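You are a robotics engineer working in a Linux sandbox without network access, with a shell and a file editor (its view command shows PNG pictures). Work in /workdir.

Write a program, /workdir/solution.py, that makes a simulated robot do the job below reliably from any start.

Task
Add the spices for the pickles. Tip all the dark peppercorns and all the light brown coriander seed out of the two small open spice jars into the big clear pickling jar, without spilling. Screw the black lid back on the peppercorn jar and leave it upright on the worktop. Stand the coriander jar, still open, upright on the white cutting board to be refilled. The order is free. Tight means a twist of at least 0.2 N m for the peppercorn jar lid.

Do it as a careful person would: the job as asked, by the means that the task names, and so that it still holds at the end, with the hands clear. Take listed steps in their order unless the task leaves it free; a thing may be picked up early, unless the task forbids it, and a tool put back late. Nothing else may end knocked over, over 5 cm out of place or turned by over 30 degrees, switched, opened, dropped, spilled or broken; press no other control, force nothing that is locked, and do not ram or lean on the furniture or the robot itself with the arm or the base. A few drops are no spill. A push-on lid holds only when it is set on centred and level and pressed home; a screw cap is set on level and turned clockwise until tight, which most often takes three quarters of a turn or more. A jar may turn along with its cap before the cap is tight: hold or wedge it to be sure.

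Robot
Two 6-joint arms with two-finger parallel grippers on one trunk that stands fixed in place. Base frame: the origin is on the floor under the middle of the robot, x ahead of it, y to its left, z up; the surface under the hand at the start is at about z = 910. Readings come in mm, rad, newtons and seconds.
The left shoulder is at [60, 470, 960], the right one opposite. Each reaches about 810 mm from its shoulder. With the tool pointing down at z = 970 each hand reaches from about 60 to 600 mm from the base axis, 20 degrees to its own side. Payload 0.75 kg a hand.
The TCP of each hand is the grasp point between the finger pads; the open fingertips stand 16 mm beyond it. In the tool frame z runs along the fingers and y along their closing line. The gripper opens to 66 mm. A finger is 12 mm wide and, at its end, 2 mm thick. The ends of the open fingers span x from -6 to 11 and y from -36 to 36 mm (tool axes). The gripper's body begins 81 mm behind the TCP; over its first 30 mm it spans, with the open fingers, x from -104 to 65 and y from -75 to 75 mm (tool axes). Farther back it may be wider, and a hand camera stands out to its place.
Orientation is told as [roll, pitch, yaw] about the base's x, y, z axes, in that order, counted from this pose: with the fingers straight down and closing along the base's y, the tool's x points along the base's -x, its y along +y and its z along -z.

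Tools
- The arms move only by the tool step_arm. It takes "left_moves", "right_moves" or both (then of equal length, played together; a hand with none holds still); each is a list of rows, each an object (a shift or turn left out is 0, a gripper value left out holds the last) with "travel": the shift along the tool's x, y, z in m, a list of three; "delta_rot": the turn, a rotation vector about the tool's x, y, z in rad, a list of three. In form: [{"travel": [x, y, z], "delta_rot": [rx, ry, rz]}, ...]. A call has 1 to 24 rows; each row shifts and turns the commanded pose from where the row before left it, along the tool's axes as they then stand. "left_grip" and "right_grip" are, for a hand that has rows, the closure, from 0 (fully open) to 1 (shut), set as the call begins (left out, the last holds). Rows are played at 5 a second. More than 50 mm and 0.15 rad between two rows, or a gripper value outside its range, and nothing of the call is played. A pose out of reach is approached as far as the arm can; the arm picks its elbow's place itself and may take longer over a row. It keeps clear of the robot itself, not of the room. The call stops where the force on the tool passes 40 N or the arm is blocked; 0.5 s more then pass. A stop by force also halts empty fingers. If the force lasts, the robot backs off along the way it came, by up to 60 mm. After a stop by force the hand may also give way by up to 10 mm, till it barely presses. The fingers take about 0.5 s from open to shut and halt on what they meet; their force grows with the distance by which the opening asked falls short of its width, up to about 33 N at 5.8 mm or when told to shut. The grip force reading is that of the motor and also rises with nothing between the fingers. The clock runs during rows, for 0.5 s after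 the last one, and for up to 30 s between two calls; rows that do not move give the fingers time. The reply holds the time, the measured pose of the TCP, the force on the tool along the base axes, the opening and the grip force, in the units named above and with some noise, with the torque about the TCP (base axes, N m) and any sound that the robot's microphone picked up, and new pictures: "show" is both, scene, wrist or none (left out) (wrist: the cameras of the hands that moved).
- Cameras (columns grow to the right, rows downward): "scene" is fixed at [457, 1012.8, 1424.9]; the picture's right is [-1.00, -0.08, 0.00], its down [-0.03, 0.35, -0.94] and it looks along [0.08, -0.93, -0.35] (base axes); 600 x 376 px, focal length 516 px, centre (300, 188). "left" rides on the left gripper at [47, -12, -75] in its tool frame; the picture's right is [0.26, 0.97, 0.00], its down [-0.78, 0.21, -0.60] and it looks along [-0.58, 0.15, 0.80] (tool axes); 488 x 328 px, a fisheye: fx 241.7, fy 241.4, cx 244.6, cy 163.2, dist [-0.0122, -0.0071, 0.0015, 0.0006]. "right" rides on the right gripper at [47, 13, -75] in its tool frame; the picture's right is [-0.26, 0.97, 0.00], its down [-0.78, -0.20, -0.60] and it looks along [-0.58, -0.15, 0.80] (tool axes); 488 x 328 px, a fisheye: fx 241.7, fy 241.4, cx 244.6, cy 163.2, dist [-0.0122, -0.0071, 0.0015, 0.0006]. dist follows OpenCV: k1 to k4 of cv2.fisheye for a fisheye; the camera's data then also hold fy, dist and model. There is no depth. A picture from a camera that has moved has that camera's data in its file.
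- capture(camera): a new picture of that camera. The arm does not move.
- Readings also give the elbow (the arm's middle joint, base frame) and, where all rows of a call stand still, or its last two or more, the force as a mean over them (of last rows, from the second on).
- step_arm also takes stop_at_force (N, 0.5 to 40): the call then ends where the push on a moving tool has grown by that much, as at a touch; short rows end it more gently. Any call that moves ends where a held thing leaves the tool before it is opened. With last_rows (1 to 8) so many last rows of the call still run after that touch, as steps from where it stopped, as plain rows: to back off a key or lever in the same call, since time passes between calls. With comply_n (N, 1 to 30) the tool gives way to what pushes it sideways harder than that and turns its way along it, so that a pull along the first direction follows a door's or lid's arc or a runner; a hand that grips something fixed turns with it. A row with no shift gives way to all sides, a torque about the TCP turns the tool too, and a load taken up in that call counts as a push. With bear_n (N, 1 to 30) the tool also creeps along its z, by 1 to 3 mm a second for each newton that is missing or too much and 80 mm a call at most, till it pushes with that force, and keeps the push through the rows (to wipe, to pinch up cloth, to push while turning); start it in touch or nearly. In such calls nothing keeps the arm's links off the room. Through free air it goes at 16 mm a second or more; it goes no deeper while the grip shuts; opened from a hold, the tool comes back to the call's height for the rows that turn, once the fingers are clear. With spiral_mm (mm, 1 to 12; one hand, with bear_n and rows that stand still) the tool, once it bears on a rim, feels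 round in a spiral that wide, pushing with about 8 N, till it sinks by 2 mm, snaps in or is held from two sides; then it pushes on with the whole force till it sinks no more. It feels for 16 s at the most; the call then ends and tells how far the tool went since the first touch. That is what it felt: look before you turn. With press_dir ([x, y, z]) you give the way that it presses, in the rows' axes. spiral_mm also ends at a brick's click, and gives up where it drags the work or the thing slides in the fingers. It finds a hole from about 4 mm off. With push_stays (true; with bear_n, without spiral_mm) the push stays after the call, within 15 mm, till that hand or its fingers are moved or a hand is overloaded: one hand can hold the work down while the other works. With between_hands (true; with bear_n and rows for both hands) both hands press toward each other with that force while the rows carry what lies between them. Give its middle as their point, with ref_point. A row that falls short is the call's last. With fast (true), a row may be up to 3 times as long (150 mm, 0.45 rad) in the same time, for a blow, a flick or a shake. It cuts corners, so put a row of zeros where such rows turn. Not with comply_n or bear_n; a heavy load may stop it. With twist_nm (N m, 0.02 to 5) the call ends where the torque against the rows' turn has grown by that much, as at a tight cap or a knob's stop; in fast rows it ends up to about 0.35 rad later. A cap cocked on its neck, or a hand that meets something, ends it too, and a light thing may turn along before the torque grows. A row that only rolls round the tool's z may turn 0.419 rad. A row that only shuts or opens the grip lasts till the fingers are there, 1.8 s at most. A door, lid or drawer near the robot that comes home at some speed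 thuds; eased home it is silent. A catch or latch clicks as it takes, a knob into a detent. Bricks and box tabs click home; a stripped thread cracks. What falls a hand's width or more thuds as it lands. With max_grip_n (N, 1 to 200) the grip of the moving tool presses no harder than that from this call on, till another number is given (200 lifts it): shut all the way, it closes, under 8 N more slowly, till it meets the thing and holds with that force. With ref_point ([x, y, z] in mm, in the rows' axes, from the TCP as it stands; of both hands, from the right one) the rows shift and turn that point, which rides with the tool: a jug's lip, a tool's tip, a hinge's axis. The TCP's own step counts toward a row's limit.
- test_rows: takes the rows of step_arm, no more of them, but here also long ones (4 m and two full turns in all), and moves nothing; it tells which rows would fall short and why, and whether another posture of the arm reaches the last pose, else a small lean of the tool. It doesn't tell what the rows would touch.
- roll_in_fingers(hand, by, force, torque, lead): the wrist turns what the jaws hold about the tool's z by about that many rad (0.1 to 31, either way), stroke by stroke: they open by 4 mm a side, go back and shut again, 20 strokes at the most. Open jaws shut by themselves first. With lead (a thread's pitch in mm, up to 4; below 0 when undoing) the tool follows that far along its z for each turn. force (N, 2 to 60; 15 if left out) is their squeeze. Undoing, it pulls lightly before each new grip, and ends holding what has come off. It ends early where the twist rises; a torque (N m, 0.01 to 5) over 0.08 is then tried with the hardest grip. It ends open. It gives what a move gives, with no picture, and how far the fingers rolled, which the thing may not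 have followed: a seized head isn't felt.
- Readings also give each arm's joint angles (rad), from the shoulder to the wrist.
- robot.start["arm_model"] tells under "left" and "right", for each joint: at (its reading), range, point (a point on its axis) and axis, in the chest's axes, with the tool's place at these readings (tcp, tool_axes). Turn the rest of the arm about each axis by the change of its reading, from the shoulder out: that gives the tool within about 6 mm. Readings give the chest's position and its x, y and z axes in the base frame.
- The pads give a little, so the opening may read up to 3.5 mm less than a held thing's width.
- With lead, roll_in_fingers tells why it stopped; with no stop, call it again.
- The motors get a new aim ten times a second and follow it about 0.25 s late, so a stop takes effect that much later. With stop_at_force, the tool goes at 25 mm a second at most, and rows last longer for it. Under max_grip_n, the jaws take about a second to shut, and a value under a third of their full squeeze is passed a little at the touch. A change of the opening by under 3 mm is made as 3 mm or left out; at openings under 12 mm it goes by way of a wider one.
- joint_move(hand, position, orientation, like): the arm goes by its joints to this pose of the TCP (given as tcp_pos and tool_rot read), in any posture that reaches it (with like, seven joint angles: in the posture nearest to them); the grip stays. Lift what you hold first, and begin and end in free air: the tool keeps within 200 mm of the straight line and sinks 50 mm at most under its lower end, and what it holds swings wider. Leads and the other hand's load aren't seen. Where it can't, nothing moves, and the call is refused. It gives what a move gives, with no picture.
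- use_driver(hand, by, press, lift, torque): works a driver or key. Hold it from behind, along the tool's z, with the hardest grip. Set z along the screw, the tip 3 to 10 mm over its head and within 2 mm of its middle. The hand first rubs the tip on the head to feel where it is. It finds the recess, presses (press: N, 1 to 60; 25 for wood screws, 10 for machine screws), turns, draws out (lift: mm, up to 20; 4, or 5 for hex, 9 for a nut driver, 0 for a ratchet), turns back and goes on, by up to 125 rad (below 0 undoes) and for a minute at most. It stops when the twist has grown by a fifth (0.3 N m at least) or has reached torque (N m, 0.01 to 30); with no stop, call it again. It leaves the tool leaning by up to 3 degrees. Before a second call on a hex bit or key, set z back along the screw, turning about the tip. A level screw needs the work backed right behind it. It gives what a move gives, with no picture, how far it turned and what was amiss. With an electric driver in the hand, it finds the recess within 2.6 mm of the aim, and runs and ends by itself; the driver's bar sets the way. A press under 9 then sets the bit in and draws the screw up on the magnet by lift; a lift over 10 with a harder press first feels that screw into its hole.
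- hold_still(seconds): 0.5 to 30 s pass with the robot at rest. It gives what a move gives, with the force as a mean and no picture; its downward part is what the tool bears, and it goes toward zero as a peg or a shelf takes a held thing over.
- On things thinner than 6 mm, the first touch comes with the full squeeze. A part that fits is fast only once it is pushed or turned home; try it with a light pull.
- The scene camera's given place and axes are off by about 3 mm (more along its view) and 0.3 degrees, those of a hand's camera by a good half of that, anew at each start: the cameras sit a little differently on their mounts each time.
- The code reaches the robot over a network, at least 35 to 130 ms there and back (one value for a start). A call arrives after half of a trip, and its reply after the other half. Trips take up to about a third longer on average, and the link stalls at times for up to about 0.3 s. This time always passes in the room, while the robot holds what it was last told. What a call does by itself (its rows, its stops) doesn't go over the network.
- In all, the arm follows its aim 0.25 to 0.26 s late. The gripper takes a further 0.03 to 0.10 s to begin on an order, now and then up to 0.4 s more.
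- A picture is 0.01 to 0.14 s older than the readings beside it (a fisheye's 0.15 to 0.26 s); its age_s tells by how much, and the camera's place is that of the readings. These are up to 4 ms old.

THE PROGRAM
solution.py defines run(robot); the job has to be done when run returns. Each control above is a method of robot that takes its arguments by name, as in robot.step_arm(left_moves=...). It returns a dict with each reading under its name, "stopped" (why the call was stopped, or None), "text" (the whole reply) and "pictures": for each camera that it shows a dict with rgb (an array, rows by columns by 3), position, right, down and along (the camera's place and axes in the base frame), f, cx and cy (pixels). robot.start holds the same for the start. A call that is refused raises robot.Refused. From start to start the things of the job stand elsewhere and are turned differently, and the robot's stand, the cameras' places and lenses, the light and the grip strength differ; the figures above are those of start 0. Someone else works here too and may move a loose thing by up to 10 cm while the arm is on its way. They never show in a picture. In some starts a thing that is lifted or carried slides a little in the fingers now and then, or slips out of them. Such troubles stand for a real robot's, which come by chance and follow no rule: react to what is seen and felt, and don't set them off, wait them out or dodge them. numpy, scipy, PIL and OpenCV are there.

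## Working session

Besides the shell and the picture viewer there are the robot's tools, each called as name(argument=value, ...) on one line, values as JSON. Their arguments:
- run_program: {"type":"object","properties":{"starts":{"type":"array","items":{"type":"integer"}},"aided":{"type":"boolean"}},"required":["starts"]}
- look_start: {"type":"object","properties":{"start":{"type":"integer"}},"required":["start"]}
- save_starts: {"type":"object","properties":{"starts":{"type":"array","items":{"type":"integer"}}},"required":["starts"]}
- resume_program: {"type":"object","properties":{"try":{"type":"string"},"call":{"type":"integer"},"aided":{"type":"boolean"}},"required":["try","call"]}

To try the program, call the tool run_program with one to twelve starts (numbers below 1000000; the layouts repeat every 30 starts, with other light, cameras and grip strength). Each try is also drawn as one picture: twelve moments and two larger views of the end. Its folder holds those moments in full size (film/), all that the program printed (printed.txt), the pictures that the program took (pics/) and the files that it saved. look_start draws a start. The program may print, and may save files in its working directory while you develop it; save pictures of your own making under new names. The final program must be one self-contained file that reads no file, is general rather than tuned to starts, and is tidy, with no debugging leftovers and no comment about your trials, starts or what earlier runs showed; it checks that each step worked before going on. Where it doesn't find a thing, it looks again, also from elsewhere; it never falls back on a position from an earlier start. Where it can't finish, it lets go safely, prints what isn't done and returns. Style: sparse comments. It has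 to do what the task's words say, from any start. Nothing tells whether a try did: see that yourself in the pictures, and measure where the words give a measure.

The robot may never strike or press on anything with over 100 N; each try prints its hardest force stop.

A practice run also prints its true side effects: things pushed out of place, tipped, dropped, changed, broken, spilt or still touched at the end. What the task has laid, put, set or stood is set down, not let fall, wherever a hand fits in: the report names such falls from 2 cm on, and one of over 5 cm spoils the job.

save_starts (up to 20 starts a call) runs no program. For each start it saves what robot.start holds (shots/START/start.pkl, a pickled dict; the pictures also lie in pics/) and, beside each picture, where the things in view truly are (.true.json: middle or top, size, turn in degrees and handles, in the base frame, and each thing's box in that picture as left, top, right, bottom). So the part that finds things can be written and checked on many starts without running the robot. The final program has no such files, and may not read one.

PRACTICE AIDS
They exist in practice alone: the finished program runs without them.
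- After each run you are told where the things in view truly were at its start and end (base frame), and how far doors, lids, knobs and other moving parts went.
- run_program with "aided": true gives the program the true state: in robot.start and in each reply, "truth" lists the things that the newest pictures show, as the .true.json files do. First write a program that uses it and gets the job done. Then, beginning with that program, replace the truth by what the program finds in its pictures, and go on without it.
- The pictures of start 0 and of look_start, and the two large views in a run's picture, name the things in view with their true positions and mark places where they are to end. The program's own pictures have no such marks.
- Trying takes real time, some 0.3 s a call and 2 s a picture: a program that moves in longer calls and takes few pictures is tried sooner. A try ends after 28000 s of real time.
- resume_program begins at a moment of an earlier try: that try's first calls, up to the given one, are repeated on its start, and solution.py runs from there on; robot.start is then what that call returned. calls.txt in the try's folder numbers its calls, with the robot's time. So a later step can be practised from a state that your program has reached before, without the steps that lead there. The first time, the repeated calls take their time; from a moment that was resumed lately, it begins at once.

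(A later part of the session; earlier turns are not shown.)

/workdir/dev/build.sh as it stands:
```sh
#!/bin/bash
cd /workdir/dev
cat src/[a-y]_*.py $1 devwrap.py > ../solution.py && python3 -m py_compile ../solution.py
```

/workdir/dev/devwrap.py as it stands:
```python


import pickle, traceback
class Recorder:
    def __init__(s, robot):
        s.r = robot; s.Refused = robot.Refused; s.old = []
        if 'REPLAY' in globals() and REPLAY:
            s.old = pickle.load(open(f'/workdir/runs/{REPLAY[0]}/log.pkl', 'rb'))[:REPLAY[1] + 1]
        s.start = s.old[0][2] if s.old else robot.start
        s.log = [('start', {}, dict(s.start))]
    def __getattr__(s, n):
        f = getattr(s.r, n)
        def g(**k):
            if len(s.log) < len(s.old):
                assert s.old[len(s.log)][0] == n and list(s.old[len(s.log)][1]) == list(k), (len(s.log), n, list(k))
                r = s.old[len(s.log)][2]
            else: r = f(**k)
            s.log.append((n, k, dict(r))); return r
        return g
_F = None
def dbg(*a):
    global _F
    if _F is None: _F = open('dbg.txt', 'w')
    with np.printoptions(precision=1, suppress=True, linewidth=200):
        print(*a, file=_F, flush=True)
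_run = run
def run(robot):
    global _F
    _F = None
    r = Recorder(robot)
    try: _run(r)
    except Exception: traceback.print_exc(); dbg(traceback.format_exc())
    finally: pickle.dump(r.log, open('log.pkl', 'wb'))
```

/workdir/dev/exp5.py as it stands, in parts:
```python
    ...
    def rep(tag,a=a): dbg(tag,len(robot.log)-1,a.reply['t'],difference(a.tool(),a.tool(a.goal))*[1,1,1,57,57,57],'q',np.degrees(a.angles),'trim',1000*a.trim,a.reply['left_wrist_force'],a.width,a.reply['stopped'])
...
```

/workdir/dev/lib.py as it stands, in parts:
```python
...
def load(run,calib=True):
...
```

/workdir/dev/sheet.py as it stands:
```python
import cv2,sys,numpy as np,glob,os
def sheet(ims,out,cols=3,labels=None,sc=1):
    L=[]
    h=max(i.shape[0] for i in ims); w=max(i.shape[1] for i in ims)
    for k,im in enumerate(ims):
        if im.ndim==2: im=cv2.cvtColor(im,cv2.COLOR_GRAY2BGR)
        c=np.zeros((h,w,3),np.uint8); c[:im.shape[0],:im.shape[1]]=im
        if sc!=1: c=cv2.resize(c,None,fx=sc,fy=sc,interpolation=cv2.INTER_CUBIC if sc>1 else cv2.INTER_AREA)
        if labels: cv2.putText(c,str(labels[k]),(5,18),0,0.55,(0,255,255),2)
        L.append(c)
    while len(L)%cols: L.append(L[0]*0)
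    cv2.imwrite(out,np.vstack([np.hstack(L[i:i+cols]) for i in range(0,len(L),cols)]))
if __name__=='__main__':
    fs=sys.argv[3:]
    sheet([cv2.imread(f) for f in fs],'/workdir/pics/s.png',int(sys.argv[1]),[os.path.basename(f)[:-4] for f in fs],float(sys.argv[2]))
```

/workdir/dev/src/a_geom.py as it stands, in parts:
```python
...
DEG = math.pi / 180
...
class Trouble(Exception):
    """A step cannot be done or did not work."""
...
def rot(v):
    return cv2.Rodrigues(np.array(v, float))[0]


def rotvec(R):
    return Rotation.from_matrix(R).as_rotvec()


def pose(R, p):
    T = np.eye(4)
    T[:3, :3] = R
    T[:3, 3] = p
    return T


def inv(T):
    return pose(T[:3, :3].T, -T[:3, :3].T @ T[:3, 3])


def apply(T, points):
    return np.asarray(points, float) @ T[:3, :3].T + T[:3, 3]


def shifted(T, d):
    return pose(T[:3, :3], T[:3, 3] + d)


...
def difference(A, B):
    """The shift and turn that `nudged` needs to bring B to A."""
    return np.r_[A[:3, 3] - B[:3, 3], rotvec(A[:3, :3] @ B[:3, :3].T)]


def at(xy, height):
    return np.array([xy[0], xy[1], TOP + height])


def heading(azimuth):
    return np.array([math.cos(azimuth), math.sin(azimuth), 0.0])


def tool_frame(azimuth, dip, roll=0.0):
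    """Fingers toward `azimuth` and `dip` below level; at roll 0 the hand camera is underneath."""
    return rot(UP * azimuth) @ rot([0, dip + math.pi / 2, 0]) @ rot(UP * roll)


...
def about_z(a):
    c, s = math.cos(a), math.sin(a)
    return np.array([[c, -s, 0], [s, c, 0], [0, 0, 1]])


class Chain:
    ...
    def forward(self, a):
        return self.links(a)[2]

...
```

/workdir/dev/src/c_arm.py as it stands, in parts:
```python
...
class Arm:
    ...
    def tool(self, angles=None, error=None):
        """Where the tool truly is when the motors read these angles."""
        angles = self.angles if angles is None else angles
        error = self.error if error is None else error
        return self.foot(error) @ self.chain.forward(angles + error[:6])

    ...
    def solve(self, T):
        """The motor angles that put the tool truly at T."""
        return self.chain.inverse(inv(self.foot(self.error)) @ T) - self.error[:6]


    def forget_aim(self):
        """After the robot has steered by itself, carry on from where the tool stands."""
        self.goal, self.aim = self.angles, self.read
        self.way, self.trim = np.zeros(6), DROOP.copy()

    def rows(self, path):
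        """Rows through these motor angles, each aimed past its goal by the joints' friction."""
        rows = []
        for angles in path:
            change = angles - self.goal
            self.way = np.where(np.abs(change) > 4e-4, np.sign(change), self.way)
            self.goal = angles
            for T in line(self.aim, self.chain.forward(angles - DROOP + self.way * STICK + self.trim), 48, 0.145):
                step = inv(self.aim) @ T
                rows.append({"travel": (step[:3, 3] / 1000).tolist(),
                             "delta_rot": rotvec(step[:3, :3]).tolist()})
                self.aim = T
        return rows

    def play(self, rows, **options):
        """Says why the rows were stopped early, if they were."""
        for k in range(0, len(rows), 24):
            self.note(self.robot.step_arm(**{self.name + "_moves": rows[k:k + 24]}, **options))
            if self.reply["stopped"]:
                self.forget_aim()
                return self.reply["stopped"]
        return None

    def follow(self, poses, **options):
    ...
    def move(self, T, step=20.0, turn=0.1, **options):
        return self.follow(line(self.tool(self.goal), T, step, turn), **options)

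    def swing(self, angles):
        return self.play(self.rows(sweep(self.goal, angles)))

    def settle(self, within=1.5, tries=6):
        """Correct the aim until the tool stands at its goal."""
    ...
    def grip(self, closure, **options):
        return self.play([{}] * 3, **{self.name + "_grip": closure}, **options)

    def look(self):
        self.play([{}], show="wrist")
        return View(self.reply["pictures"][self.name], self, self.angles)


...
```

View /workdir/pics/s.png

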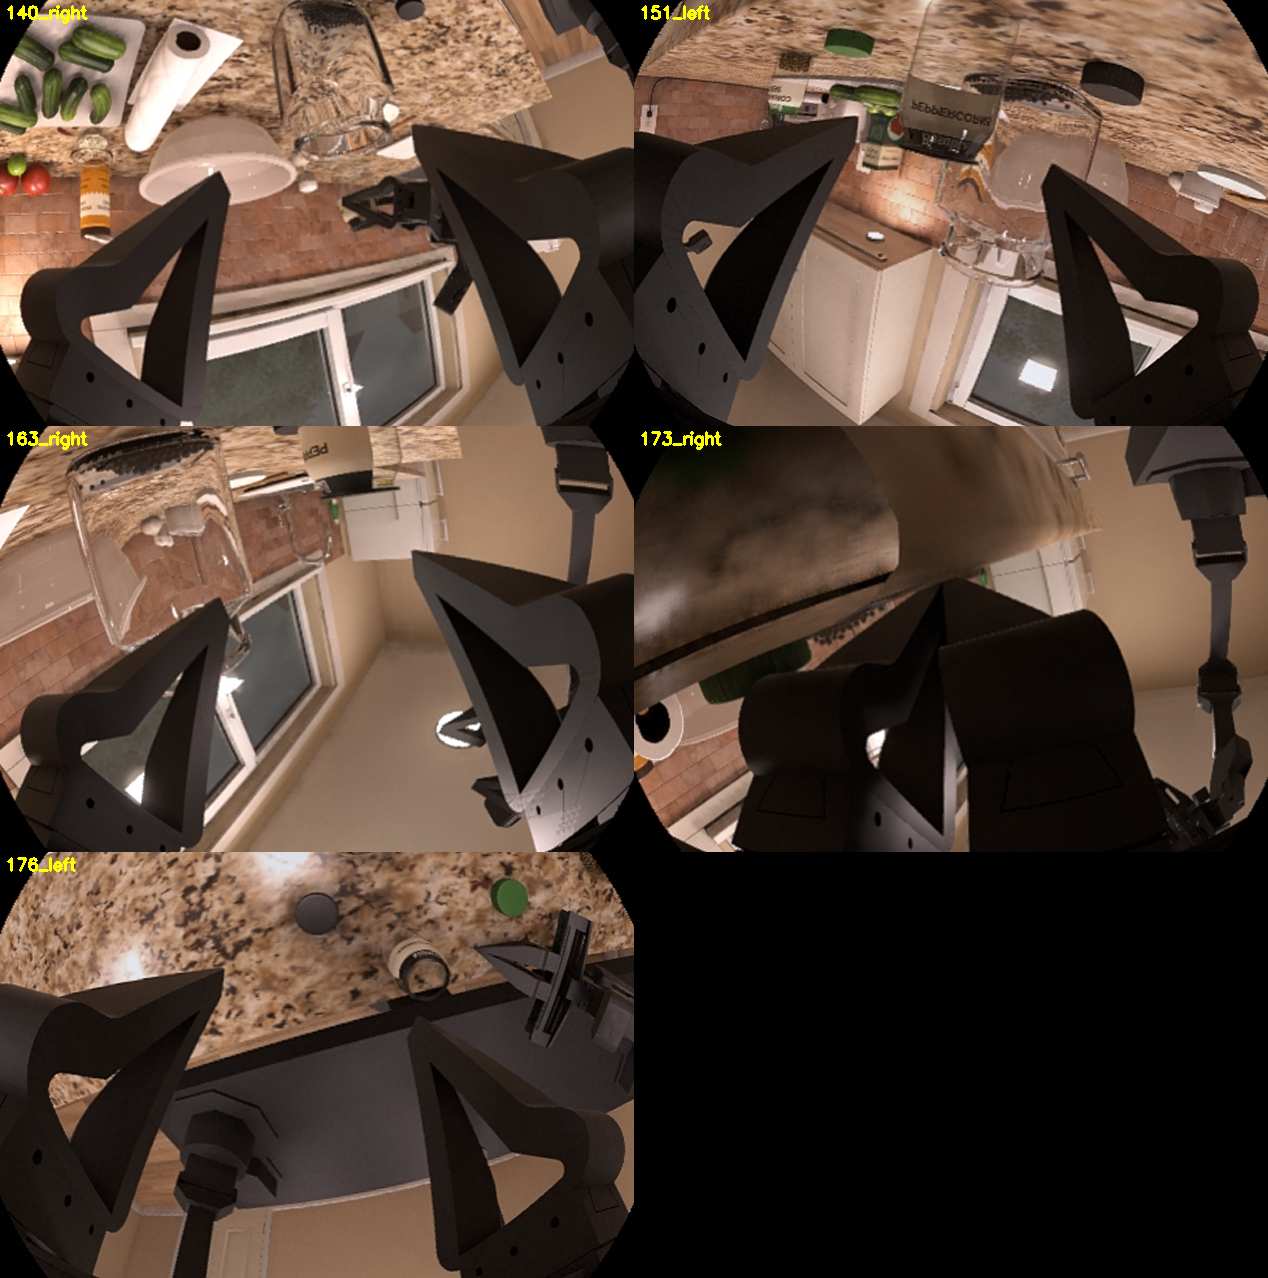

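```bash
cd /workdir/dev; head -n -1 exp4.py > exp5.py
cat >> exp5.py <<'EOF'
    b.swing(b.chain.home)
    S=np.array([315,100.]); az=math.atan2(S[1]-470,S[0]-60)+0.4
    G=pose(tool_frame(az,dip),at(S,h)); pre=shifted(G,-70*G[:3,2])
    a.move(shifted(G,[0,0,250])); a.move(shifted(G,[0,0,10])); a.settle(); rep('above'); a.move(shifted(G,[0,0,-2]),step=3); rep('down'); a.grip(0); a.move(pre); rep('out'); a.look()
    a.move(shifted(pre,[0,0,200]))
    Ld=tr['peppercorn jar lid']; az=math.atan2(J[1]-Ld[1],J[0]-Ld[0]); S=np.array([317,98.])
    def down(az,xy,h,dip=90): return pose(tool_frame(az+math.pi,math.pi/2)@rot([0,(dip-90)*DEG,0]),at(xy,h))
    # right hand holds the jar
    bz=math.atan2(S[1]+470,S[0]-60)-0.5; H=pose(tool_frame(bz,12*DEG),at(S,58)); H=shifted(H,-3*H[:3,2]); hp=shifted(H,-60*heading(bz))
    b.swing(b.solve(shifted(hp,[0,0,130]))); b.move(hp); b.settle(); rep('b pre',b); b.look(); b.move(H,step=10); b.settle(); rep('b in',b); b.grip(1); rep('b grip',b); b.look()
    a.swing(a.solve(down(az,Ld,230))); a.look(); rep('over lid')
    for s in (0,90,180,-90):
        T=down(az+s*DEG,S,100); rows=[]; A=a.aim
        for B in (a.chain.forward(a.solve(shifted(T,[0,0,130]))),a.chain.forward(a.solve(T))):
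            st=inv(A)@B; rows.append({"travel": (st[:3, 3] / 1000).tolist(),"delta_rot": rotvec(st[:3, :3]).tolist()}); A=B
        dbg(s,np.degrees(a.solve(T)),robot.test_rows(left_moves=rows)['text'])
REPLAY=('007_start0',126)
EOF
./build.sh exp5.py; sed -n 122,130p ../runs/007_start0/calls.txt; python3 -c "
import pickle
L=pickle.load(open('/workdir/runs/007_start0/log.pkl','rb'))
for k in range(122,132): print(k,L[k][0],L[k][2]['t'],list(L[k][1]))"
```

```text
122 217.2 s step_arm
123 218.6 s step_arm
124 220.0 s step_arm
125 220.8 s step_arm
126 223.3 s step_arm
127 228.7 s step_arm
128 233.4 s step_arm
129 234.6 s step_arm
130 235.3 s step_arm
122 step_arm 217.2 ['left_moves']
123 step_arm 218.6 ['left_moves', 'left_grip']
124 step_arm 220.0 ['left_moves']
125 step_arm 220.8 ['left_moves', 'show']
126 step_arm 223.3 ['left_moves']
127 step_arm 228.7 ['right_moves']
128 step_arm 233.4 ['right_moves']
129 step_arm 234.6 ['right_moves']
130 step_arm 235.3 ['right_moves']
131 step_arm 236.1 ['right_moves']
```

resume_program(try="007_start0", call=126, aided=true)

```text
start 0: the program ran to its end; ended at 263 s after 17 calls; force stops 0; side effects: pepper jar is still touched; picture: runs/008_start0/film.png
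truly, at the start (base frame, mm): peppercorn jar middle [492.0, 271.0, 956.0], turned 98.0 degrees; pickling jar middle [494.0, 95.0, 1005.0], turned -160.0 degrees; coriander jar middle [398.0, -175.0, 956.0], turned -99.0 degrees; peppercorn jar lid middle [380.0, 170.0, 917.0], turned -90.0 degrees; pickling cucumber middle [610.0, -287.0, 934.0], turned -132.0 degrees; top drawer middle [509.0, 478.0, 784.0], slid to 0.0 (shut 0.0, open 475.0); jar lid middle [650.0, 390.0, 916.0], turned -90.0 degrees
truly, at the end (base frame, mm): peppercorn jar middle [315.0, 101.0, 956.0], turned 68.0 degrees; pickling jar middle [494.0, 95.0, 1005.0], turned -160.0 degrees; coriander jar middle [398.0, -175.0, 956.0], turned -99.0 degrees; peppercorn jar lid middle [380.0, 170.0, 917.0], turned -90.0 degrees; coriander jar lid middle [355.0, -30.0, 917.0], turned -90.0 degrees; paper towel middle [663.0, -56.0, 910.0], its own corners [[561.0, 12.0, 910.0], [547.0, -97.0, 910.0], [765.0, -123.0, 910.0], [779.0, -14.0, 910.0]], 100% lying open; pickling cucumber middle [586.0, -189.0, 935.0], turned -112.0 degrees; jar lid middle [650.0, 390.0, 916.0], turned -90.0 degrees; paper towel roll middle [691.0, -81.0, 945.0], turned 177.0 degrees; pickling cucumber middle [617.0, -205.0, 934.0], turned -113.0 degrees
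truly, parts that move: top drawer slides from 0 (shut) to 475 (open) mm: 0 at the start, 0 to 0 on the way, 0 at the end
```

```bash
cd /workdir; tail -n +41 runs/008_start0/dbg.txt | cut -c1-420; ls runs/008_start0/pics; python3 dev/sheet.py 2 1.3 runs/008_start0/pics/*.png runs/008_start0/film/11*
```

```text
b grip 135 252.2 [-0.2  1.8 -0.5  0.1  0.1  0.4] q [  75.2   43.3   81.3 -106.3   44.   129.9] trim [  0.4  -1.  -12.1   1.2  -0.6   5. ] [1.5, -3.2, -1.3] 45.6 None
over lid 139 263.2 [ 0.1 -1.2  0.3  0.  -0.4  0.5] q [-42.6  31.6  34.8  -2.2 113.1 167.9] trim [ 1.7  4.2 -7.8  0.6  3.2 -7.4] [-15.5, 13.1, -14.4] 65.7 None
0 [-54.7  29.1  64.1  -2.5  86.5 156.2] every row is in reach
90 [-54.7  29.1  64.1  -2.5  86.5  66.2] every row is in reach
180 [-54.7  29.1  64.1  -2.5  86.5 -23.8] every row is in reach
-90 [ -54.7   29.1   64.1   -2.5   86.5 -113.8] left hand would fall short: row 1, 2 (row 1: joint 6 at its end (1 is at the shoulder); short by 86.0 mm and 1.431 rad; another posture of the arm reaches the last pose)
161_right.json
161_right.png
165_right.json
165_right.png
169_left.json
169_left.png
```

View /workdir/pics/s.png

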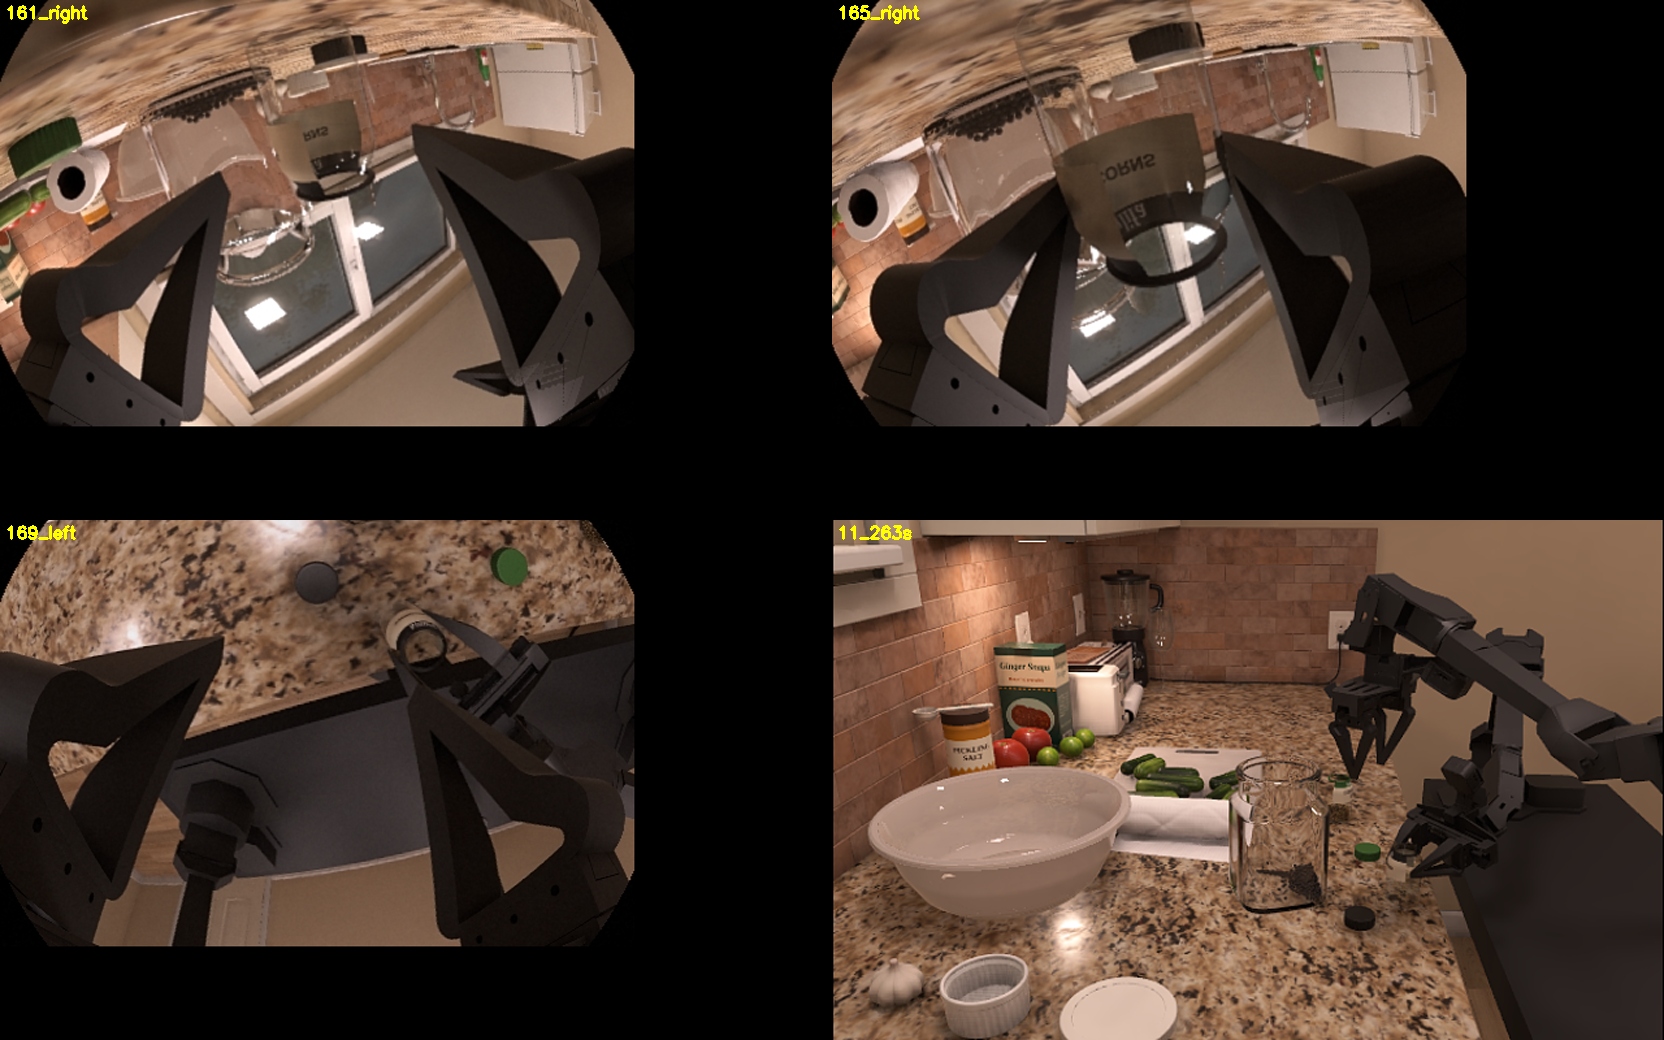

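```bash
cd /workdir/dev; head -n -6 exp5.py > exp6.py; tail -2 exp6.py
cat >> exp6.py <<'EOF'
    def rep(tag,a=a): 
        r=a.reply; dbg(tag,len(robot.log)-1,r['t'],'tcp',a.tool()[:3,3],'err',difference(a.tool(),a.tool(a.goal))*[1,1,1,57,57,57],'F',r[a.name+'_wrist_force'],'M',r[a.name+'_ft_torque'],a.width,r['stopped'],r.get('sound'),[ (t['centre'],t['yaw'],t['tilt']) for t in r.get('truth',[]) if t['name'].startswith('pepperc')] if r.get('pictures') else '')
    K=down(az,Ld,8,74); K=shifted(K,-11.5*K[:3,2])
    a.move(shifted(K,-60*K[:3,2])); a.settle(); a.look(); rep('pre lid')
    a.move(K,step=8); a.settle(); a.look(); rep('at lid'); a.grip(1); a.look(); rep('grip')
    lid=inv(a.tool())@pose(np.eye(3),at(Ld,0)); S=np.array([315,101.])
    def on(z,turn=0): return pose(about_z(turn*DEG),at(S,z))@inv(lid)
    a.move(shifted(K,-60*K[:3,2])); a.move(shifted(K,-60*K[:3,2]+[0,0,90])); a.move(on(160,-30)); a.settle(); a.look(); b.look(); rep('160')
    a.move(on(102,-30),step=10); a.settle(1.0); a.look(); b.look(); rep('102')
    for z in (98,95,92,89,86,83,80,76):
        a.move(on(z,-30),step=1); a.look(); rep(z); dbg(apply(a.tool()@lid,[0,0,0]))
    b.look()
REPLAY=('008_start0',139)
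EOF
./build.sh exp6.py
```

```text
    b.swing(b.solve(shifted(hp,[0,0,130]))); b.move(hp); b.settle(); rep('b pre',b); b.look(); b.move(H,step=10); b.settle(); rep('b in',b); b.grip(1); rep('b grip',b); b.look()
    a.swing(a.solve(down(az,Ld,230))); a.look(); rep('over lid')
```

resume_program(try="008_start0", call=139, aided=true)

```text
start 0: the program ran to its end; ended at 322 s after 43 calls; force stops 3, the hardest at 45 N; side effects: pepper jar is still touched; picture: runs/009_start0/film.png
truly, at the start (base frame, mm): peppercorn jar middle [492.0, 271.0, 956.0], turned 98.0 degrees; pickling jar middle [494.0, 95.0, 1005.0], turned -160.0 degrees; coriander jar middle [398.0, -175.0, 956.0], turned -99.0 degrees; peppercorn jar lid middle [380.0, 170.0, 917.0], turned -90.0 degrees; pickling cucumber middle [610.0, -287.0, 934.0], turned -132.0 degrees; top drawer middle [509.0, 478.0, 784.0], slid to 0.0 (shut 0.0, open 475.0); jar lid middle [650.0, 390.0, 916.0], turned -90.0 degrees
truly, at the end (base frame, mm): peppercorn jar middle [299.0, 105.0, 959.0], turned 70.0 degrees; pickling jar middle [512.0, 82.0, 1005.0], turned -162.0 degrees; coriander jar middle [398.0, -175.0, 956.0], turned -99.0 degrees; peppercorn jar lid middle [380.0, 170.0, 917.0], turned -90.0 degrees; coriander jar lid middle [355.0, -30.0, 917.0], turned -90.0 degrees; paper towel middle [663.0, -56.0, 910.0], its own corners [[561.0, 12.0, 910.0], [547.0, -97.0, 910.0], [765.0, -123.0, 910.0], [779.0, -14.0, 910.0]], 100% lying open; pickling cucumber middle [586.0, -189.0, 935.0], turned -112.0 degrees; paper towel roll middle [691.0, -81.0, 945.0], turned 177.0 degrees; left pantry cupboard door middle [311.0, -50.0, 513.0], turned to 0.0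 degrees (shut 0.0, open 108.0); pickling cucumber middle [617.0, -205.0, 934.0], turned -113.0 degrees
truly, parts that move: top drawer slides from 0 (shut) to 475 (open) mm: 0 at the start, 0 to 0 on the way, 0 at the end; left pantry cupboard door turns from 0 (shut) to 108 (open) degrees: 0 at the start, 0 to 0 on the way, 0 at the end
```

```bash
cd /workdir; tail -n +43 runs/009_start0/dbg.txt | cut -c1-330; ls runs/009_start0/pics/*.png; python3 dev/sheet.py 3 1 $(ls runs/009_start0/pics/*.png | head -12)
```

```text
pre lid 141 280.2 tcp [ 395.   161.1 1035.5] err [-0.1 -0.   0.2 -0.  -0.   0. ] F [0.9, -0.8, 4.9] M [-0.5, -0.73, 0.05] 65.7 None None [([315.0, 101.0, 957.0], 68.0, 0), ([380.0, 170.0, 917.0], -90.0, 0)]
at lid 143 283.9 tcp [389.3 164.5 988.9] err [-0.1  0.1  0.1  0.   0.  -0. ] F [-5.7, 4.4, -3.3] M [-0.32, -0.25, 0.05] 65.7 None None [([315.0, 102.0, 957.0], 68.0, 0), ([380.0, 170.0, 917.0], -90.0, 0)]
grip 145 286.2 tcp [389.2 164.5 989.4] err [-0.2  0.1  0.6  0.   0.   0. ] F [2.8, -2.7, 1.9] M [0.2, 0.32, 0.0] 0.0 None None [([315.0, 102.0, 957.0], 68.0, 0), ([380.0, 170.0, 917.0], -90.0, 0)]
160 156 295.7 tcp [ 234.5  129.4 1002.7] err [ 2.4  0.1  2.2  0.  -0.1  0.4] F [-5.4, 7.0, -6.1] M [-0.37, -0.09, -0.01] 0.0 None None [([299.0, 104.0, 957.0], 70.0, 3), ([380.0, 170.0, 917.0], -90.0, 0)]
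102 165 303.3 tcp [140.6 195.9 856.8] err [-179.6  104.3 -234.6   -5.5    3.6    2.9] F [-1.5, 0.1, -8.4] M [-0.37, -0.06, 0.07] 0.0 None None [([299.0, 104.0, 958.0], 70.0, 3), ([380.0, 170.0, 917.0], -90.0, 0)]
98 167 306.3 tcp [155.2 201.3 860. ] err [-165.   109.6 -227.4   -5.3    1.9    3.2] F [2.0, -2.1, -2.8] M [0.3, 0.27, -0.03] 0.0 None None [([299.0, 104.0, 958.0], 70.0, 3), ([380.0, 170.0, 917.0], -90.0, 0)]
[147.  202.8 780.3]
95 169 308.4 tcp [155.3 200.1 860.2] err [-164.9  108.4 -224.2   -5.7    1.8    2.8] F [-0.2, 3.8, -0.4] M [0.31, 0.19, -0.04] 0.0 None None [([299.0, 104.0, 958.0], 70.0, 3), ([380.0, 170.0, 917.0], -90.0, 0)]
[147.3 201.1 780.5]
92 171 310.1 tcp [156.  199.  860.2] err [-164.2  107.4 -221.2   -5.9    1.7    2.8] F [-0.9, 4.3, 1.3] M [0.3, 0.15, -0.06] 0.0 None None [([299.0, 104.0, 958.0], 70.0, 3), ([380.0, 170.0, 917.0], -90.0, 0)]
[148.2 199.8 780.4]
89 173 312.2 tcp [156.6 196.4 859.5] err [-163.6  104.8 -218.9   -6.4    1.     2.2] F [-2.3, 7.5, 4.1] M [0.29, 0.24, -0.02] 0.0 None None [([299.0, 105.0, 958.0], 70.0, 3), ([380.0, 170.0, 917.0], -90.0, 0)]
[149.8 196.6 779.7]
86 175 314.3 tcp [156.7 194.6 856.2] err [-163.5  102.9 -219.2   -6.5    0.9    2. ] F [-1.4, 8.0, 4.2] M [0.33, 0.23, 0.06] 0.0 None None [([299.0, 105.0, 958.0], 70.0, 3), ([380.0, 170.0, 917.0], -90.0, 0)]
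[150.2 194.6 776.4]
83 177 316.4 tcp [155.9 192.4 853.6] err [-164.3  100.7 -218.8   -6.5    0.9    1.7] F [-3.0, 8.7, 2.5] M [0.32, 0.21, -0.03] 0.0 None None [([299.0, 105.0, 958.0], 70.0, 3), ([380.0, 170.0, 917.0], -90.0, 0)]
[149.3 192.4 773.8]
80 179 318.5 tcp [156.5 190.  851.6] err [-163.7   98.3 -217.8   -7.     0.7    1.5] F [-2.0, 6.8, 4.0] M [0.37, 0.23, 0.05] 0.0 None None [([299.0, 105.0, 958.0], 70.0, 3), ([380.0, 170.0, 917.0], -90.0, 0)]
[150.3 189.5 771.7]
76 181 320.9 tcp [156.7 189.6 851. ] err [-163.5   97.9 -214.4   -6.9    0.6    1.4] F [-3.2, 7.0, 4.4] M [0.3, 0.22, 0.08] 0.0 None None [([299.0, 105.0, 959.0], 70.0, 3), ([380.0, 170.0, 917.0], -90.0, 0)]
[150.6 189.1 771.1]
runs/009_start0/pics/171_left.png
runs/009_start0/pics/174_left.png
runs/009_start0/pics/176_left.png
runs/009_start0/pics/178_left.png
runs/009_start0/pics/189_left.png
runs/009_start0/pics/190_right.png
runs/009_start0/pics/198_left.png
runs/009_start0/pics/199_right.png
runs/009_start0/pics/201_left.png
runs/009_start0/pics/203_left.png
runs/009_start0/pics/205_left.png
runs/009_start0/pics/208_left.png
runs/009_start0/pics/210_left.png
runs/009_start0/pics/212_left.png
runs/009_start0/pics/214_left.png
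runs/009_start0/pics/216_left.png
runs/009_start0/pics/217_right.png
```

View /workdir/pics/s.png

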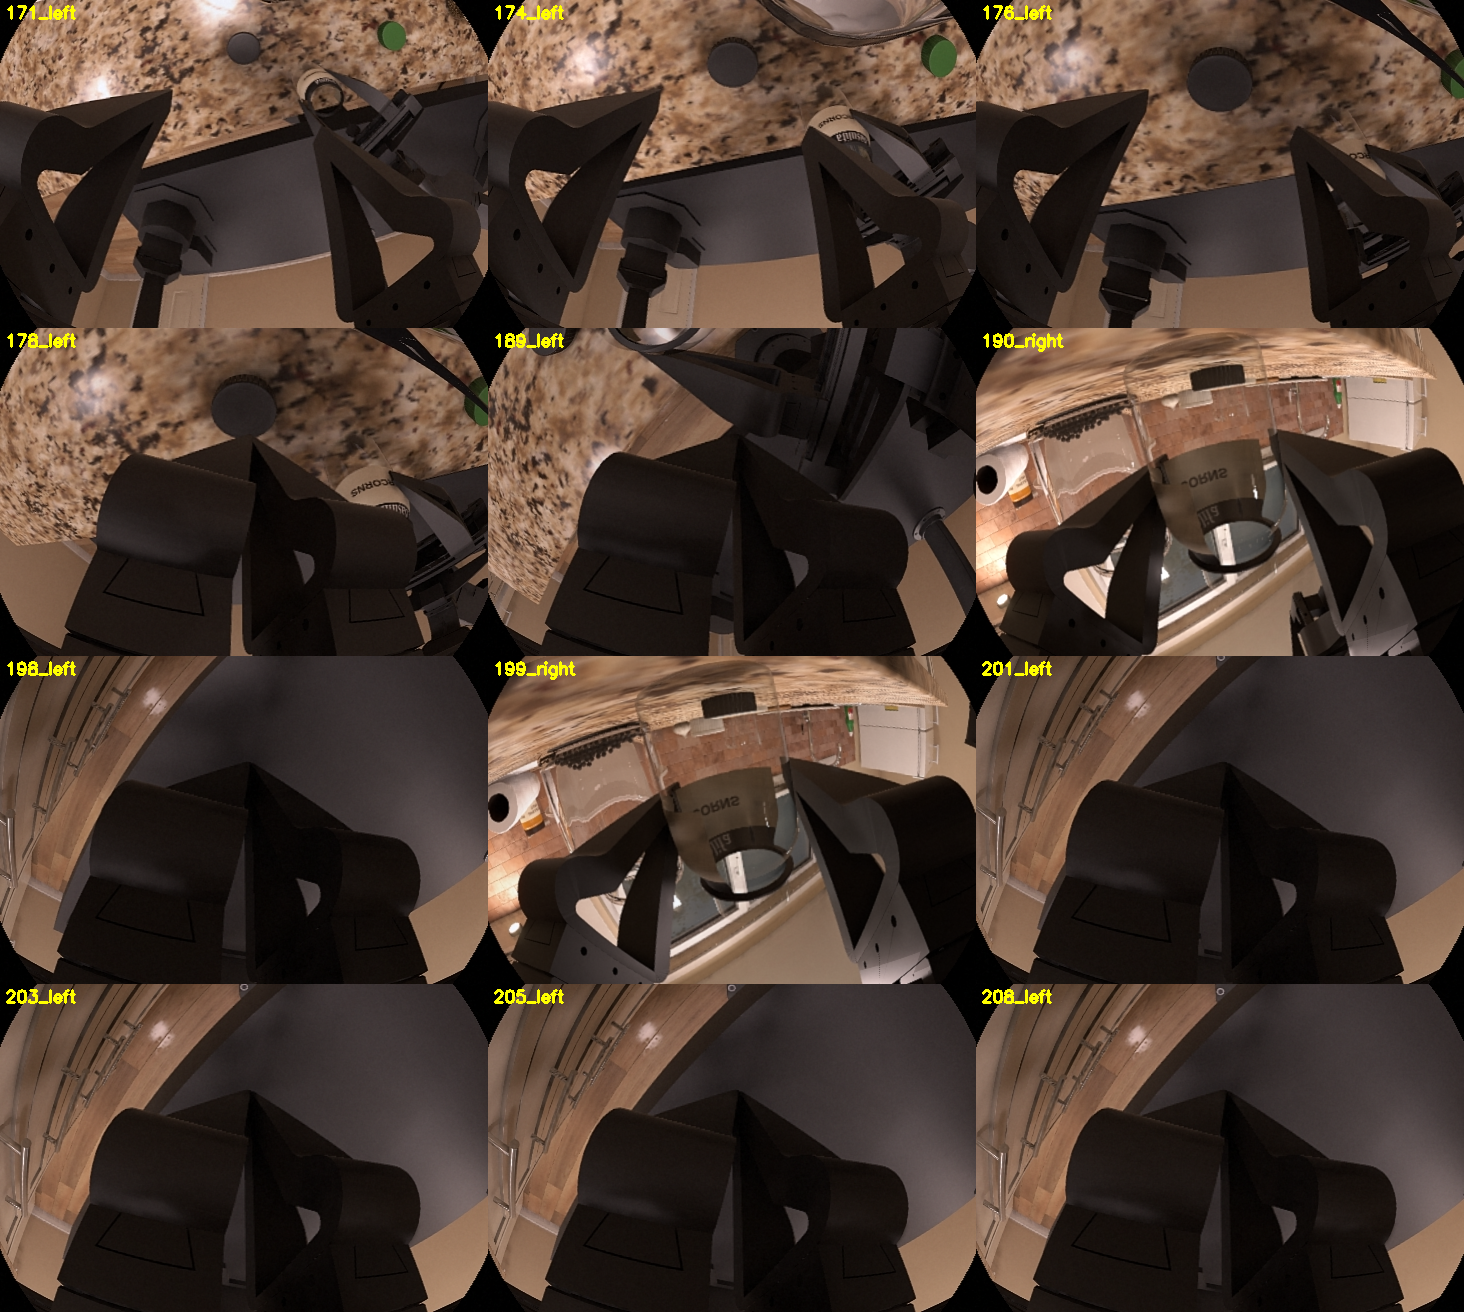

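```bash
cd /workdir/dev; sed -i 's/K=down(az,Ld,8,74)/K=down(az,Ld,8,106)/; s/^    def rep(tag,a=a): $/    def rep(tag,a=a):\n        assert not a.reply["stopped"],a.reply["text"]/' exp6.py
python3 - <<'EOF'
s=open('src/c_arm.py').read()
s=s.replace('''            if self.reply["stopped"]:
                self.forget_aim()
                return self.reply["stopped"]
        return None
''','''            if self.reply["stopped"]:
                self.forget_aim()
                raise Trouble(self.reply["text"])
        return None
''')
open('src/c_arm.py','w').write(s)
EOF
./build.sh exp6.py
```

```text
(no output)
```

resume_program(try="008_start0", call=139, aided=true)

```text
start 0: the program ran to its end; ended at 323 s after 46 calls; force stops 0; side effects: pepper jar is still touched; pepper jar/cap is still touched; picture: runs/010_start0/film.png
truly, at the start (base frame, mm): peppercorn jar middle [492.0, 271.0, 956.0], turned 98.0 degrees; pickling jar middle [494.0, 95.0, 1005.0], turned -160.0 degrees; coriander jar middle [398.0, -175.0, 956.0], turned -99.0 degrees; peppercorn jar lid middle [380.0, 170.0, 917.0], turned -90.0 degrees; pickling cucumber middle [610.0, -287.0, 934.0], turned -132.0 degrees; top drawer middle [509.0, 478.0, 784.0], slid to 0.0 (shut 0.0, open 475.0); jar lid middle [650.0, 390.0, 916.0], turned -90.0 degrees
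truly, at the end (base frame, mm): peppercorn jar middle [312.0, 102.0, 957.0], turned 69.0 degrees; pickling jar middle [494.0, 95.0, 1005.0], turned -160.0 degrees; coriander jar middle [398.0, -175.0, 956.0], turned -99.0 degrees; peppercorn jar lid middle [318.0, 120.0, 1013.0], turned -103.0 degrees; coriander jar lid middle [355.0, -30.0, 917.0], turned -90.0 degrees; paper towel middle [663.0, -56.0, 910.0], its own corners [[561.0, 12.0, 910.0], [547.0, -97.0, 910.0], [765.0, -123.0, 910.0], [779.0, -14.0, 910.0]], 100% lying open; pickling cucumber middle [586.0, -189.0, 935.0], turned -112.0 degrees; paper towel roll middle [691.0, -81.0, 945.0], turned 177.0 degrees; pickling cucumber middle [617.0, -205.0, 934.0], turned -113.0 degrees; jar lid middle [650.0, 390.0, 916.0], turned -90.0 degrees
truly, parts that move: top drawer slides from 0 (shut) to 475 (open) mm: 0 at the start, 0 to 0 on the way, 0 at the end; second drawer slides from 0 (shut) to 475 (open) mm: 0 at the start, 0 to 0 on the way, 0 at the end
```

```bash
cd /workdir; tail -n +43 runs/010_start0/dbg.txt | cut -c1-330; python3 dev/sheet.py 3 1 $(ls runs/010_start0/pics/*.png | sed -n '2,9p;12p;14p;16,17p')
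```

```text
pre lid 143 281.6 tcp [363.6 181.1 987.4] err [ 0.1  0.3  0.7 -0.1  0.  -0. ] F [-7.7, 6.3, -5.1] M [-0.25, -0.29, 0.02] 65.7 None None [([315.0, 101.0, 956.0], 68.0, 0), ([380.0, 170.0, 917.0], -90.0, 0)]
at lid 146 285.3 tcp [376.9 171.4 929.2] err [-0.5 -0.3  0.2 -0.1 -0.2 -0.4] F [0.9, 0.1, 5.8] M [0.19, 0.37, 0.03] 65.7 None None [([315.0, 101.0, 956.0], 68.0, 0), ([380.0, 170.0, 917.0], -90.0, 0)]
grip 148 287.4 tcp [377.1 171.4 928.5] err [-0.3 -0.4 -0.5 -0.1 -0.3 -0.4] F [-1.7, 1.8, 6.7] M [0.21, 0.16, -0.02] 39.1 None None [([315.0, 101.0, 956.0], 68.0, 0), ([379.0, 169.0, 918.0], -90.0, 0)]
160 159 296.5 tcp [ 333.6  129.8 1083.7] err [20.4 26.1 -4.8  0.2 -1.3 14.5] F [-7.4, 10.2, -7.8] M [-0.19, -0.02, -0.03] 39.1 None None [([315.0, 101.0, 956.0], 68.0, 0), ([335.0, 126.0, 1073.0], -106.0, 1)]
102 168 304.4 tcp [ 333.3  124.3 1028.5] err [20.1 20.6 -2.1 -0.6 -7.9 10.4] F [2.8, -1.9, 4.7] M [0.29, 0.31, 0.05] 39.1 None None [([315.0, 101.0, 956.0], 68.0, 0), ([336.0, 120.0, 1018.0], -110.0, 8)]
98 170 307.5 tcp [ 328.   123.7 1023.6] err [14.9 20.1 -2.9 -0.1 -8.1 11.6] F [4.7, -5.1, 5.3] M [0.2, 0.3, -0.02] 39.1 None None [([315.0, 101.0, 956.0], 68.0, 0), ([331.0, 120.0, 1013.0], -108.0, 8)]
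[ 333.   121.7 1005.6]
95 172 309.6 tcp [ 326.2  122.9 1023.7] err [13.  19.2  0.2 -0.  -8.  12.4] F [-0.5, 2.3, -0.3] M [-0.32, -0.16, -0.09] 39.1 None None [([315.0, 101.0, 956.0], 68.0, 0), ([329.0, 120.0, 1013.0], -107.0, 8)]
[ 331.1  121.  1005.7]
92 174 311.5 tcp [ 325.2  122.6 1023.4] err [12.1 18.9  2.9  0.2 -8.2 12.7] F [5.7, -3.9, 5.9] M [0.0, -0.08, -0.01] 39.1 None None [([315.0, 101.0, 956.0], 68.0, 0), ([328.0, 119.0, 1013.0], -107.0, 8)]
[ 330.2  120.7 1005.4]
89 176 313.6 tcp [ 322.9  122.  1023.2] err [ 9.7 18.3  5.7  0.3 -8.4 13.4] F [4.4, -5.0, 8.3] M [-0.3, -0.07, -0.04] 39.1 None None [([315.0, 102.0, 956.0], 68.0, 0), ([326.0, 119.0, 1013.0], -106.0, 8)]
[ 327.9  120.3 1005.2]
86 178 315.7 tcp [ 321.5  121.7 1023. ] err [ 8.3 18.   8.5  0.3 -8.2 13.9] F [6.5, -6.1, 8.7] M [-0.3, -0.21, -0.07] 39.1 None None [([315.0, 102.0, 956.0], 68.0, 0), ([324.0, 118.0, 1012.0], -106.0, 8)]
[ 326.5  120.  1005. ]
83 180 317.8 tcp [ 319.5  122.5 1023.4] err [ 6.4 18.8 11.9  0.6 -8.4 14.8] F [6.5, -4.3, 8.4] M [-0.36, -0.21, -0.06] 39.1 None None [([314.0, 102.0, 957.0], 68.0, 1), ([322.0, 119.0, 1013.0], -105.0, 8)]
[ 324.7  120.9 1005.4]
80 182 319.9 tcp [ 318.1  123.  1023.3] err [ 4.9 19.3 14.8  0.7 -8.7 15.7] F [10.7, -8.3, 13.3] M [-0.13, 0.05, 0.05] 39.1 None None [([314.0, 102.0, 957.0], 68.0, 1), ([321.0, 120.0, 1013.0], -104.0, 9)]
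[ 323.3  121.5 1005.3]
76 184 322.0 tcp [ 315.6  123.6 1023.5] err [ 2.5 19.9 19.   0.9 -8.8 16.4] F [8.1, -1.9, 9.7] M [-0.42, -0.12, -0.05] 39.1 None None [([312.0, 102.0, 957.0], 69.0, 2), ([318.0, 120.0, 1013.0], -103.0, 9)]
[ 320.9  122.2 1005.5]
```

View /workdir/pics/s.png

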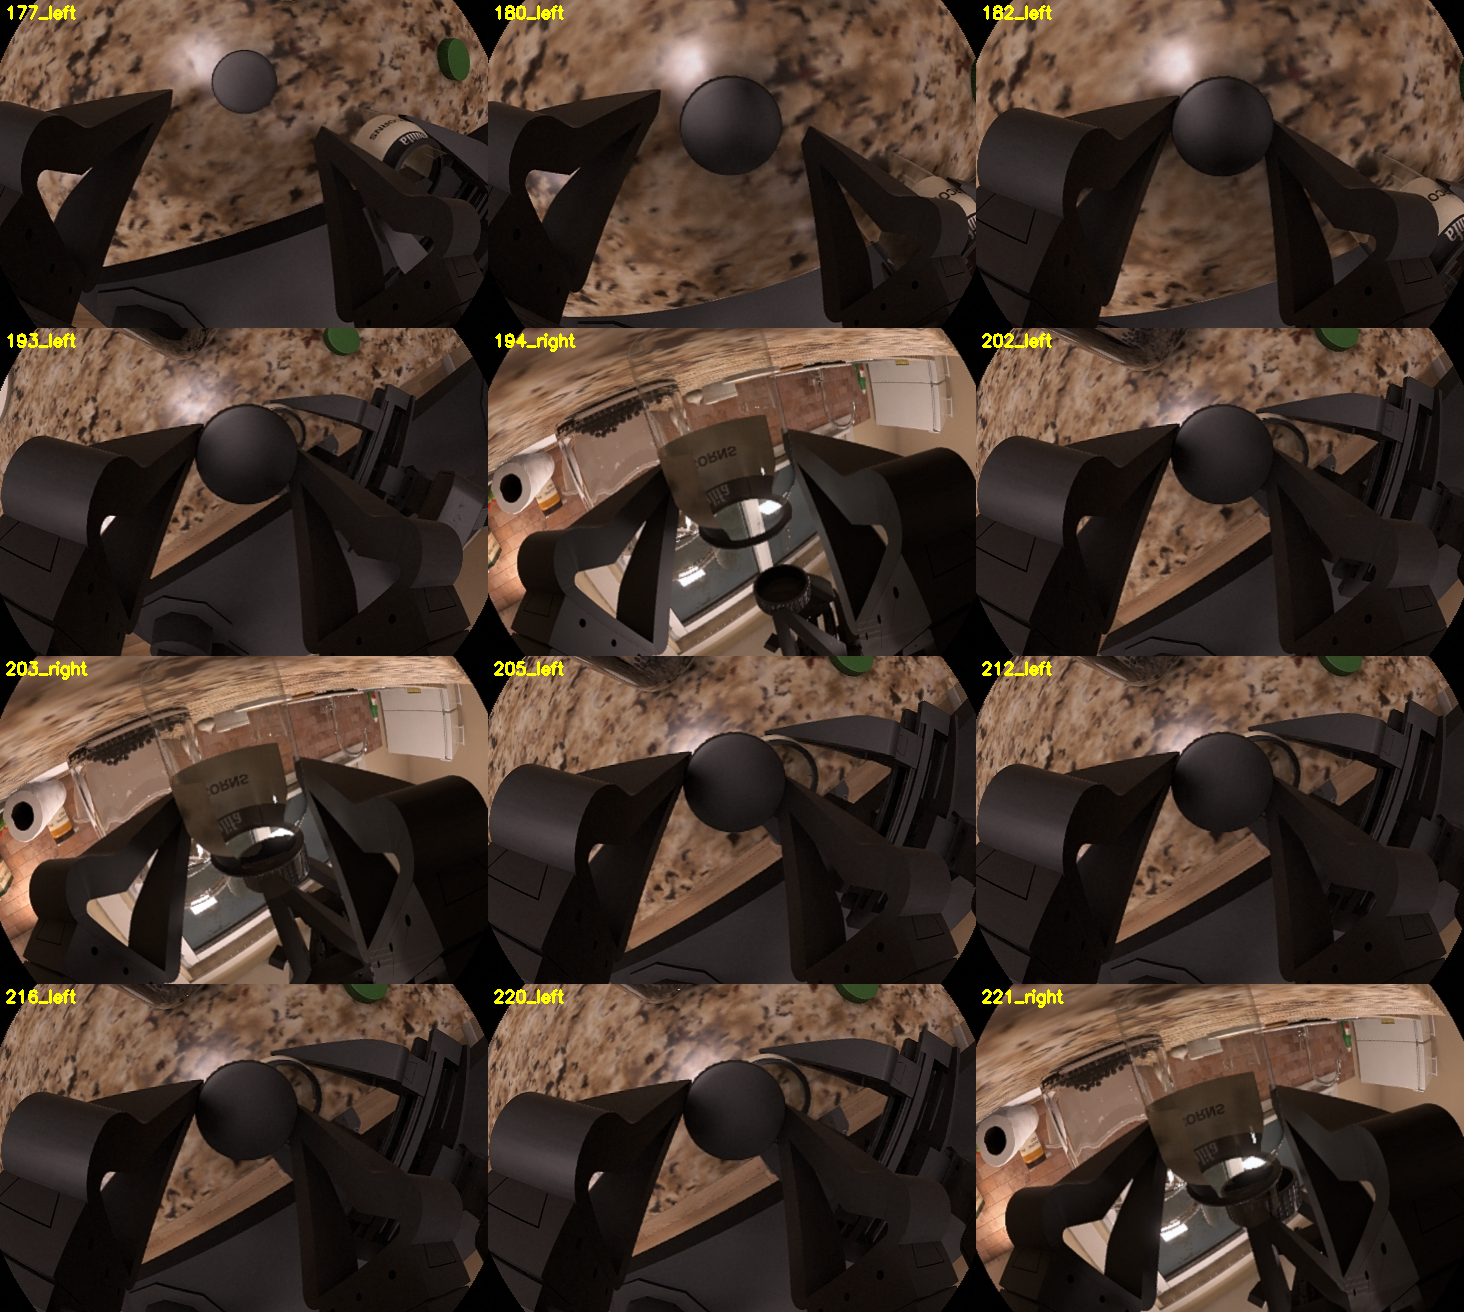

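```bash
cd /workdir/dev; python3 - <<'EOF'
import pickle
L=pickle.load(open('/workdir/runs/010_start0/log.pkl','rb'))
for k in range(148,156): print(k,L[k][2]['t'],list(L[k][1]),L[k][2]['left_joint angles'],[l for l in L[k][2]['text'].split('\n') if ':' not in l or 'short' in l or 'allow' in l])
s=open('src/c_arm.py').read()
s=s.replace('''        for angles in path:
''','''        for angles in path:
            if (angles < self.chain.low).any() or (angles > self.chain.high).any() or abs(angles - self.goal).max() > 1:
                raise Trouble(f"out of reach {np.degrees(angles)}")
''')
open('src/c_arm.py','w').write(s)
EOF
sed -i 's/,-30)/,0)/g; s/REPLAY=.*/REPLAY=("010_start0",150)/' exp6.py; ./build.sh exp6.py
```

```text
148 287.4 ['left_moves', 'show'] [0.766, 0.154, 0.0, 1.852, -0.028, 0.85, -2.882] ["left joints allow a turn about the tool's z of: [0.175, -5.934]"]
149 288.6 ['left_moves'] [0.782, 0.044, 0.0, 1.801, -0.024, 1.019, -2.882] ["left joints allow a turn about the tool's z of: [0.175, -5.934]"]
150 290.1 ['left_moves'] [0.784, 0.012, 0.0, 1.532, -0.016, 1.323, -2.899] ["left joints allow a turn about the tool's z of: [0.0, -5.934]"]
151 291.2 ['left_moves'] [0.859, 0.03, 0.0, 1.484, 0.024, 1.337, -3.058] ['left hand out of reach, approached as far as the arm can: row 3 (row 3: joint 6 at its end (1 is at the shoulder); short by 5.0 mm and 0.035 rad)', "left joints allow a turn about the tool's z of: [0.0, -6.109]"]
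152 292.0 ['left_moves'] [0.866, 0.033, 0.0, 1.478, 0.024, 1.339, -3.058] ['left hand out of reach, approached as far as the arm can: row 1 (row 1: joint 6 at its end (1 is at the shoulder); short by 13.0 mm and 0.087 rad)', "left joints allow a turn about the tool's z of: [0.0, -6.109]"]
153 292.7 ['left_moves'] [0.873, 0.037, 0.0, 1.475, 0.024, 1.339, -3.06] ['left hand out of reach, approached as far as the arm can: row 1 (row 1: joint 6 at its end (1 is at the shoulder); short by 13.0 mm and 0.087 rad)', "left joints allow a turn about the tool's z of: [0.0, -6.109]"]
154 293.5 ['left_moves'] [0.881, 0.04, 0.0, 1.471, 0.016, 1.339, -3.058] ['left hand out of reach, approached as far as the arm can: row 1 (row 1: joint 6 at its end (1 is at the shoulder); short by 13.0 mm and 0.087 rad)', "left joints allow a turn about the tool's z of: [0.0, -6.109]"]
155 294.2 ['left_moves'] [0.883, 0.042, 0.0, 1.47, 0.017, 1.339, -3.06] ['left hand out of reach, approached as far as the arm can: row 1 (row 1: joint 6 at its end (1 is at the shoulder); short by 17.0 mm and 0.14 rad)', "left joints allow a turn about the tool's z of: [0.0, -6.109]"]
```

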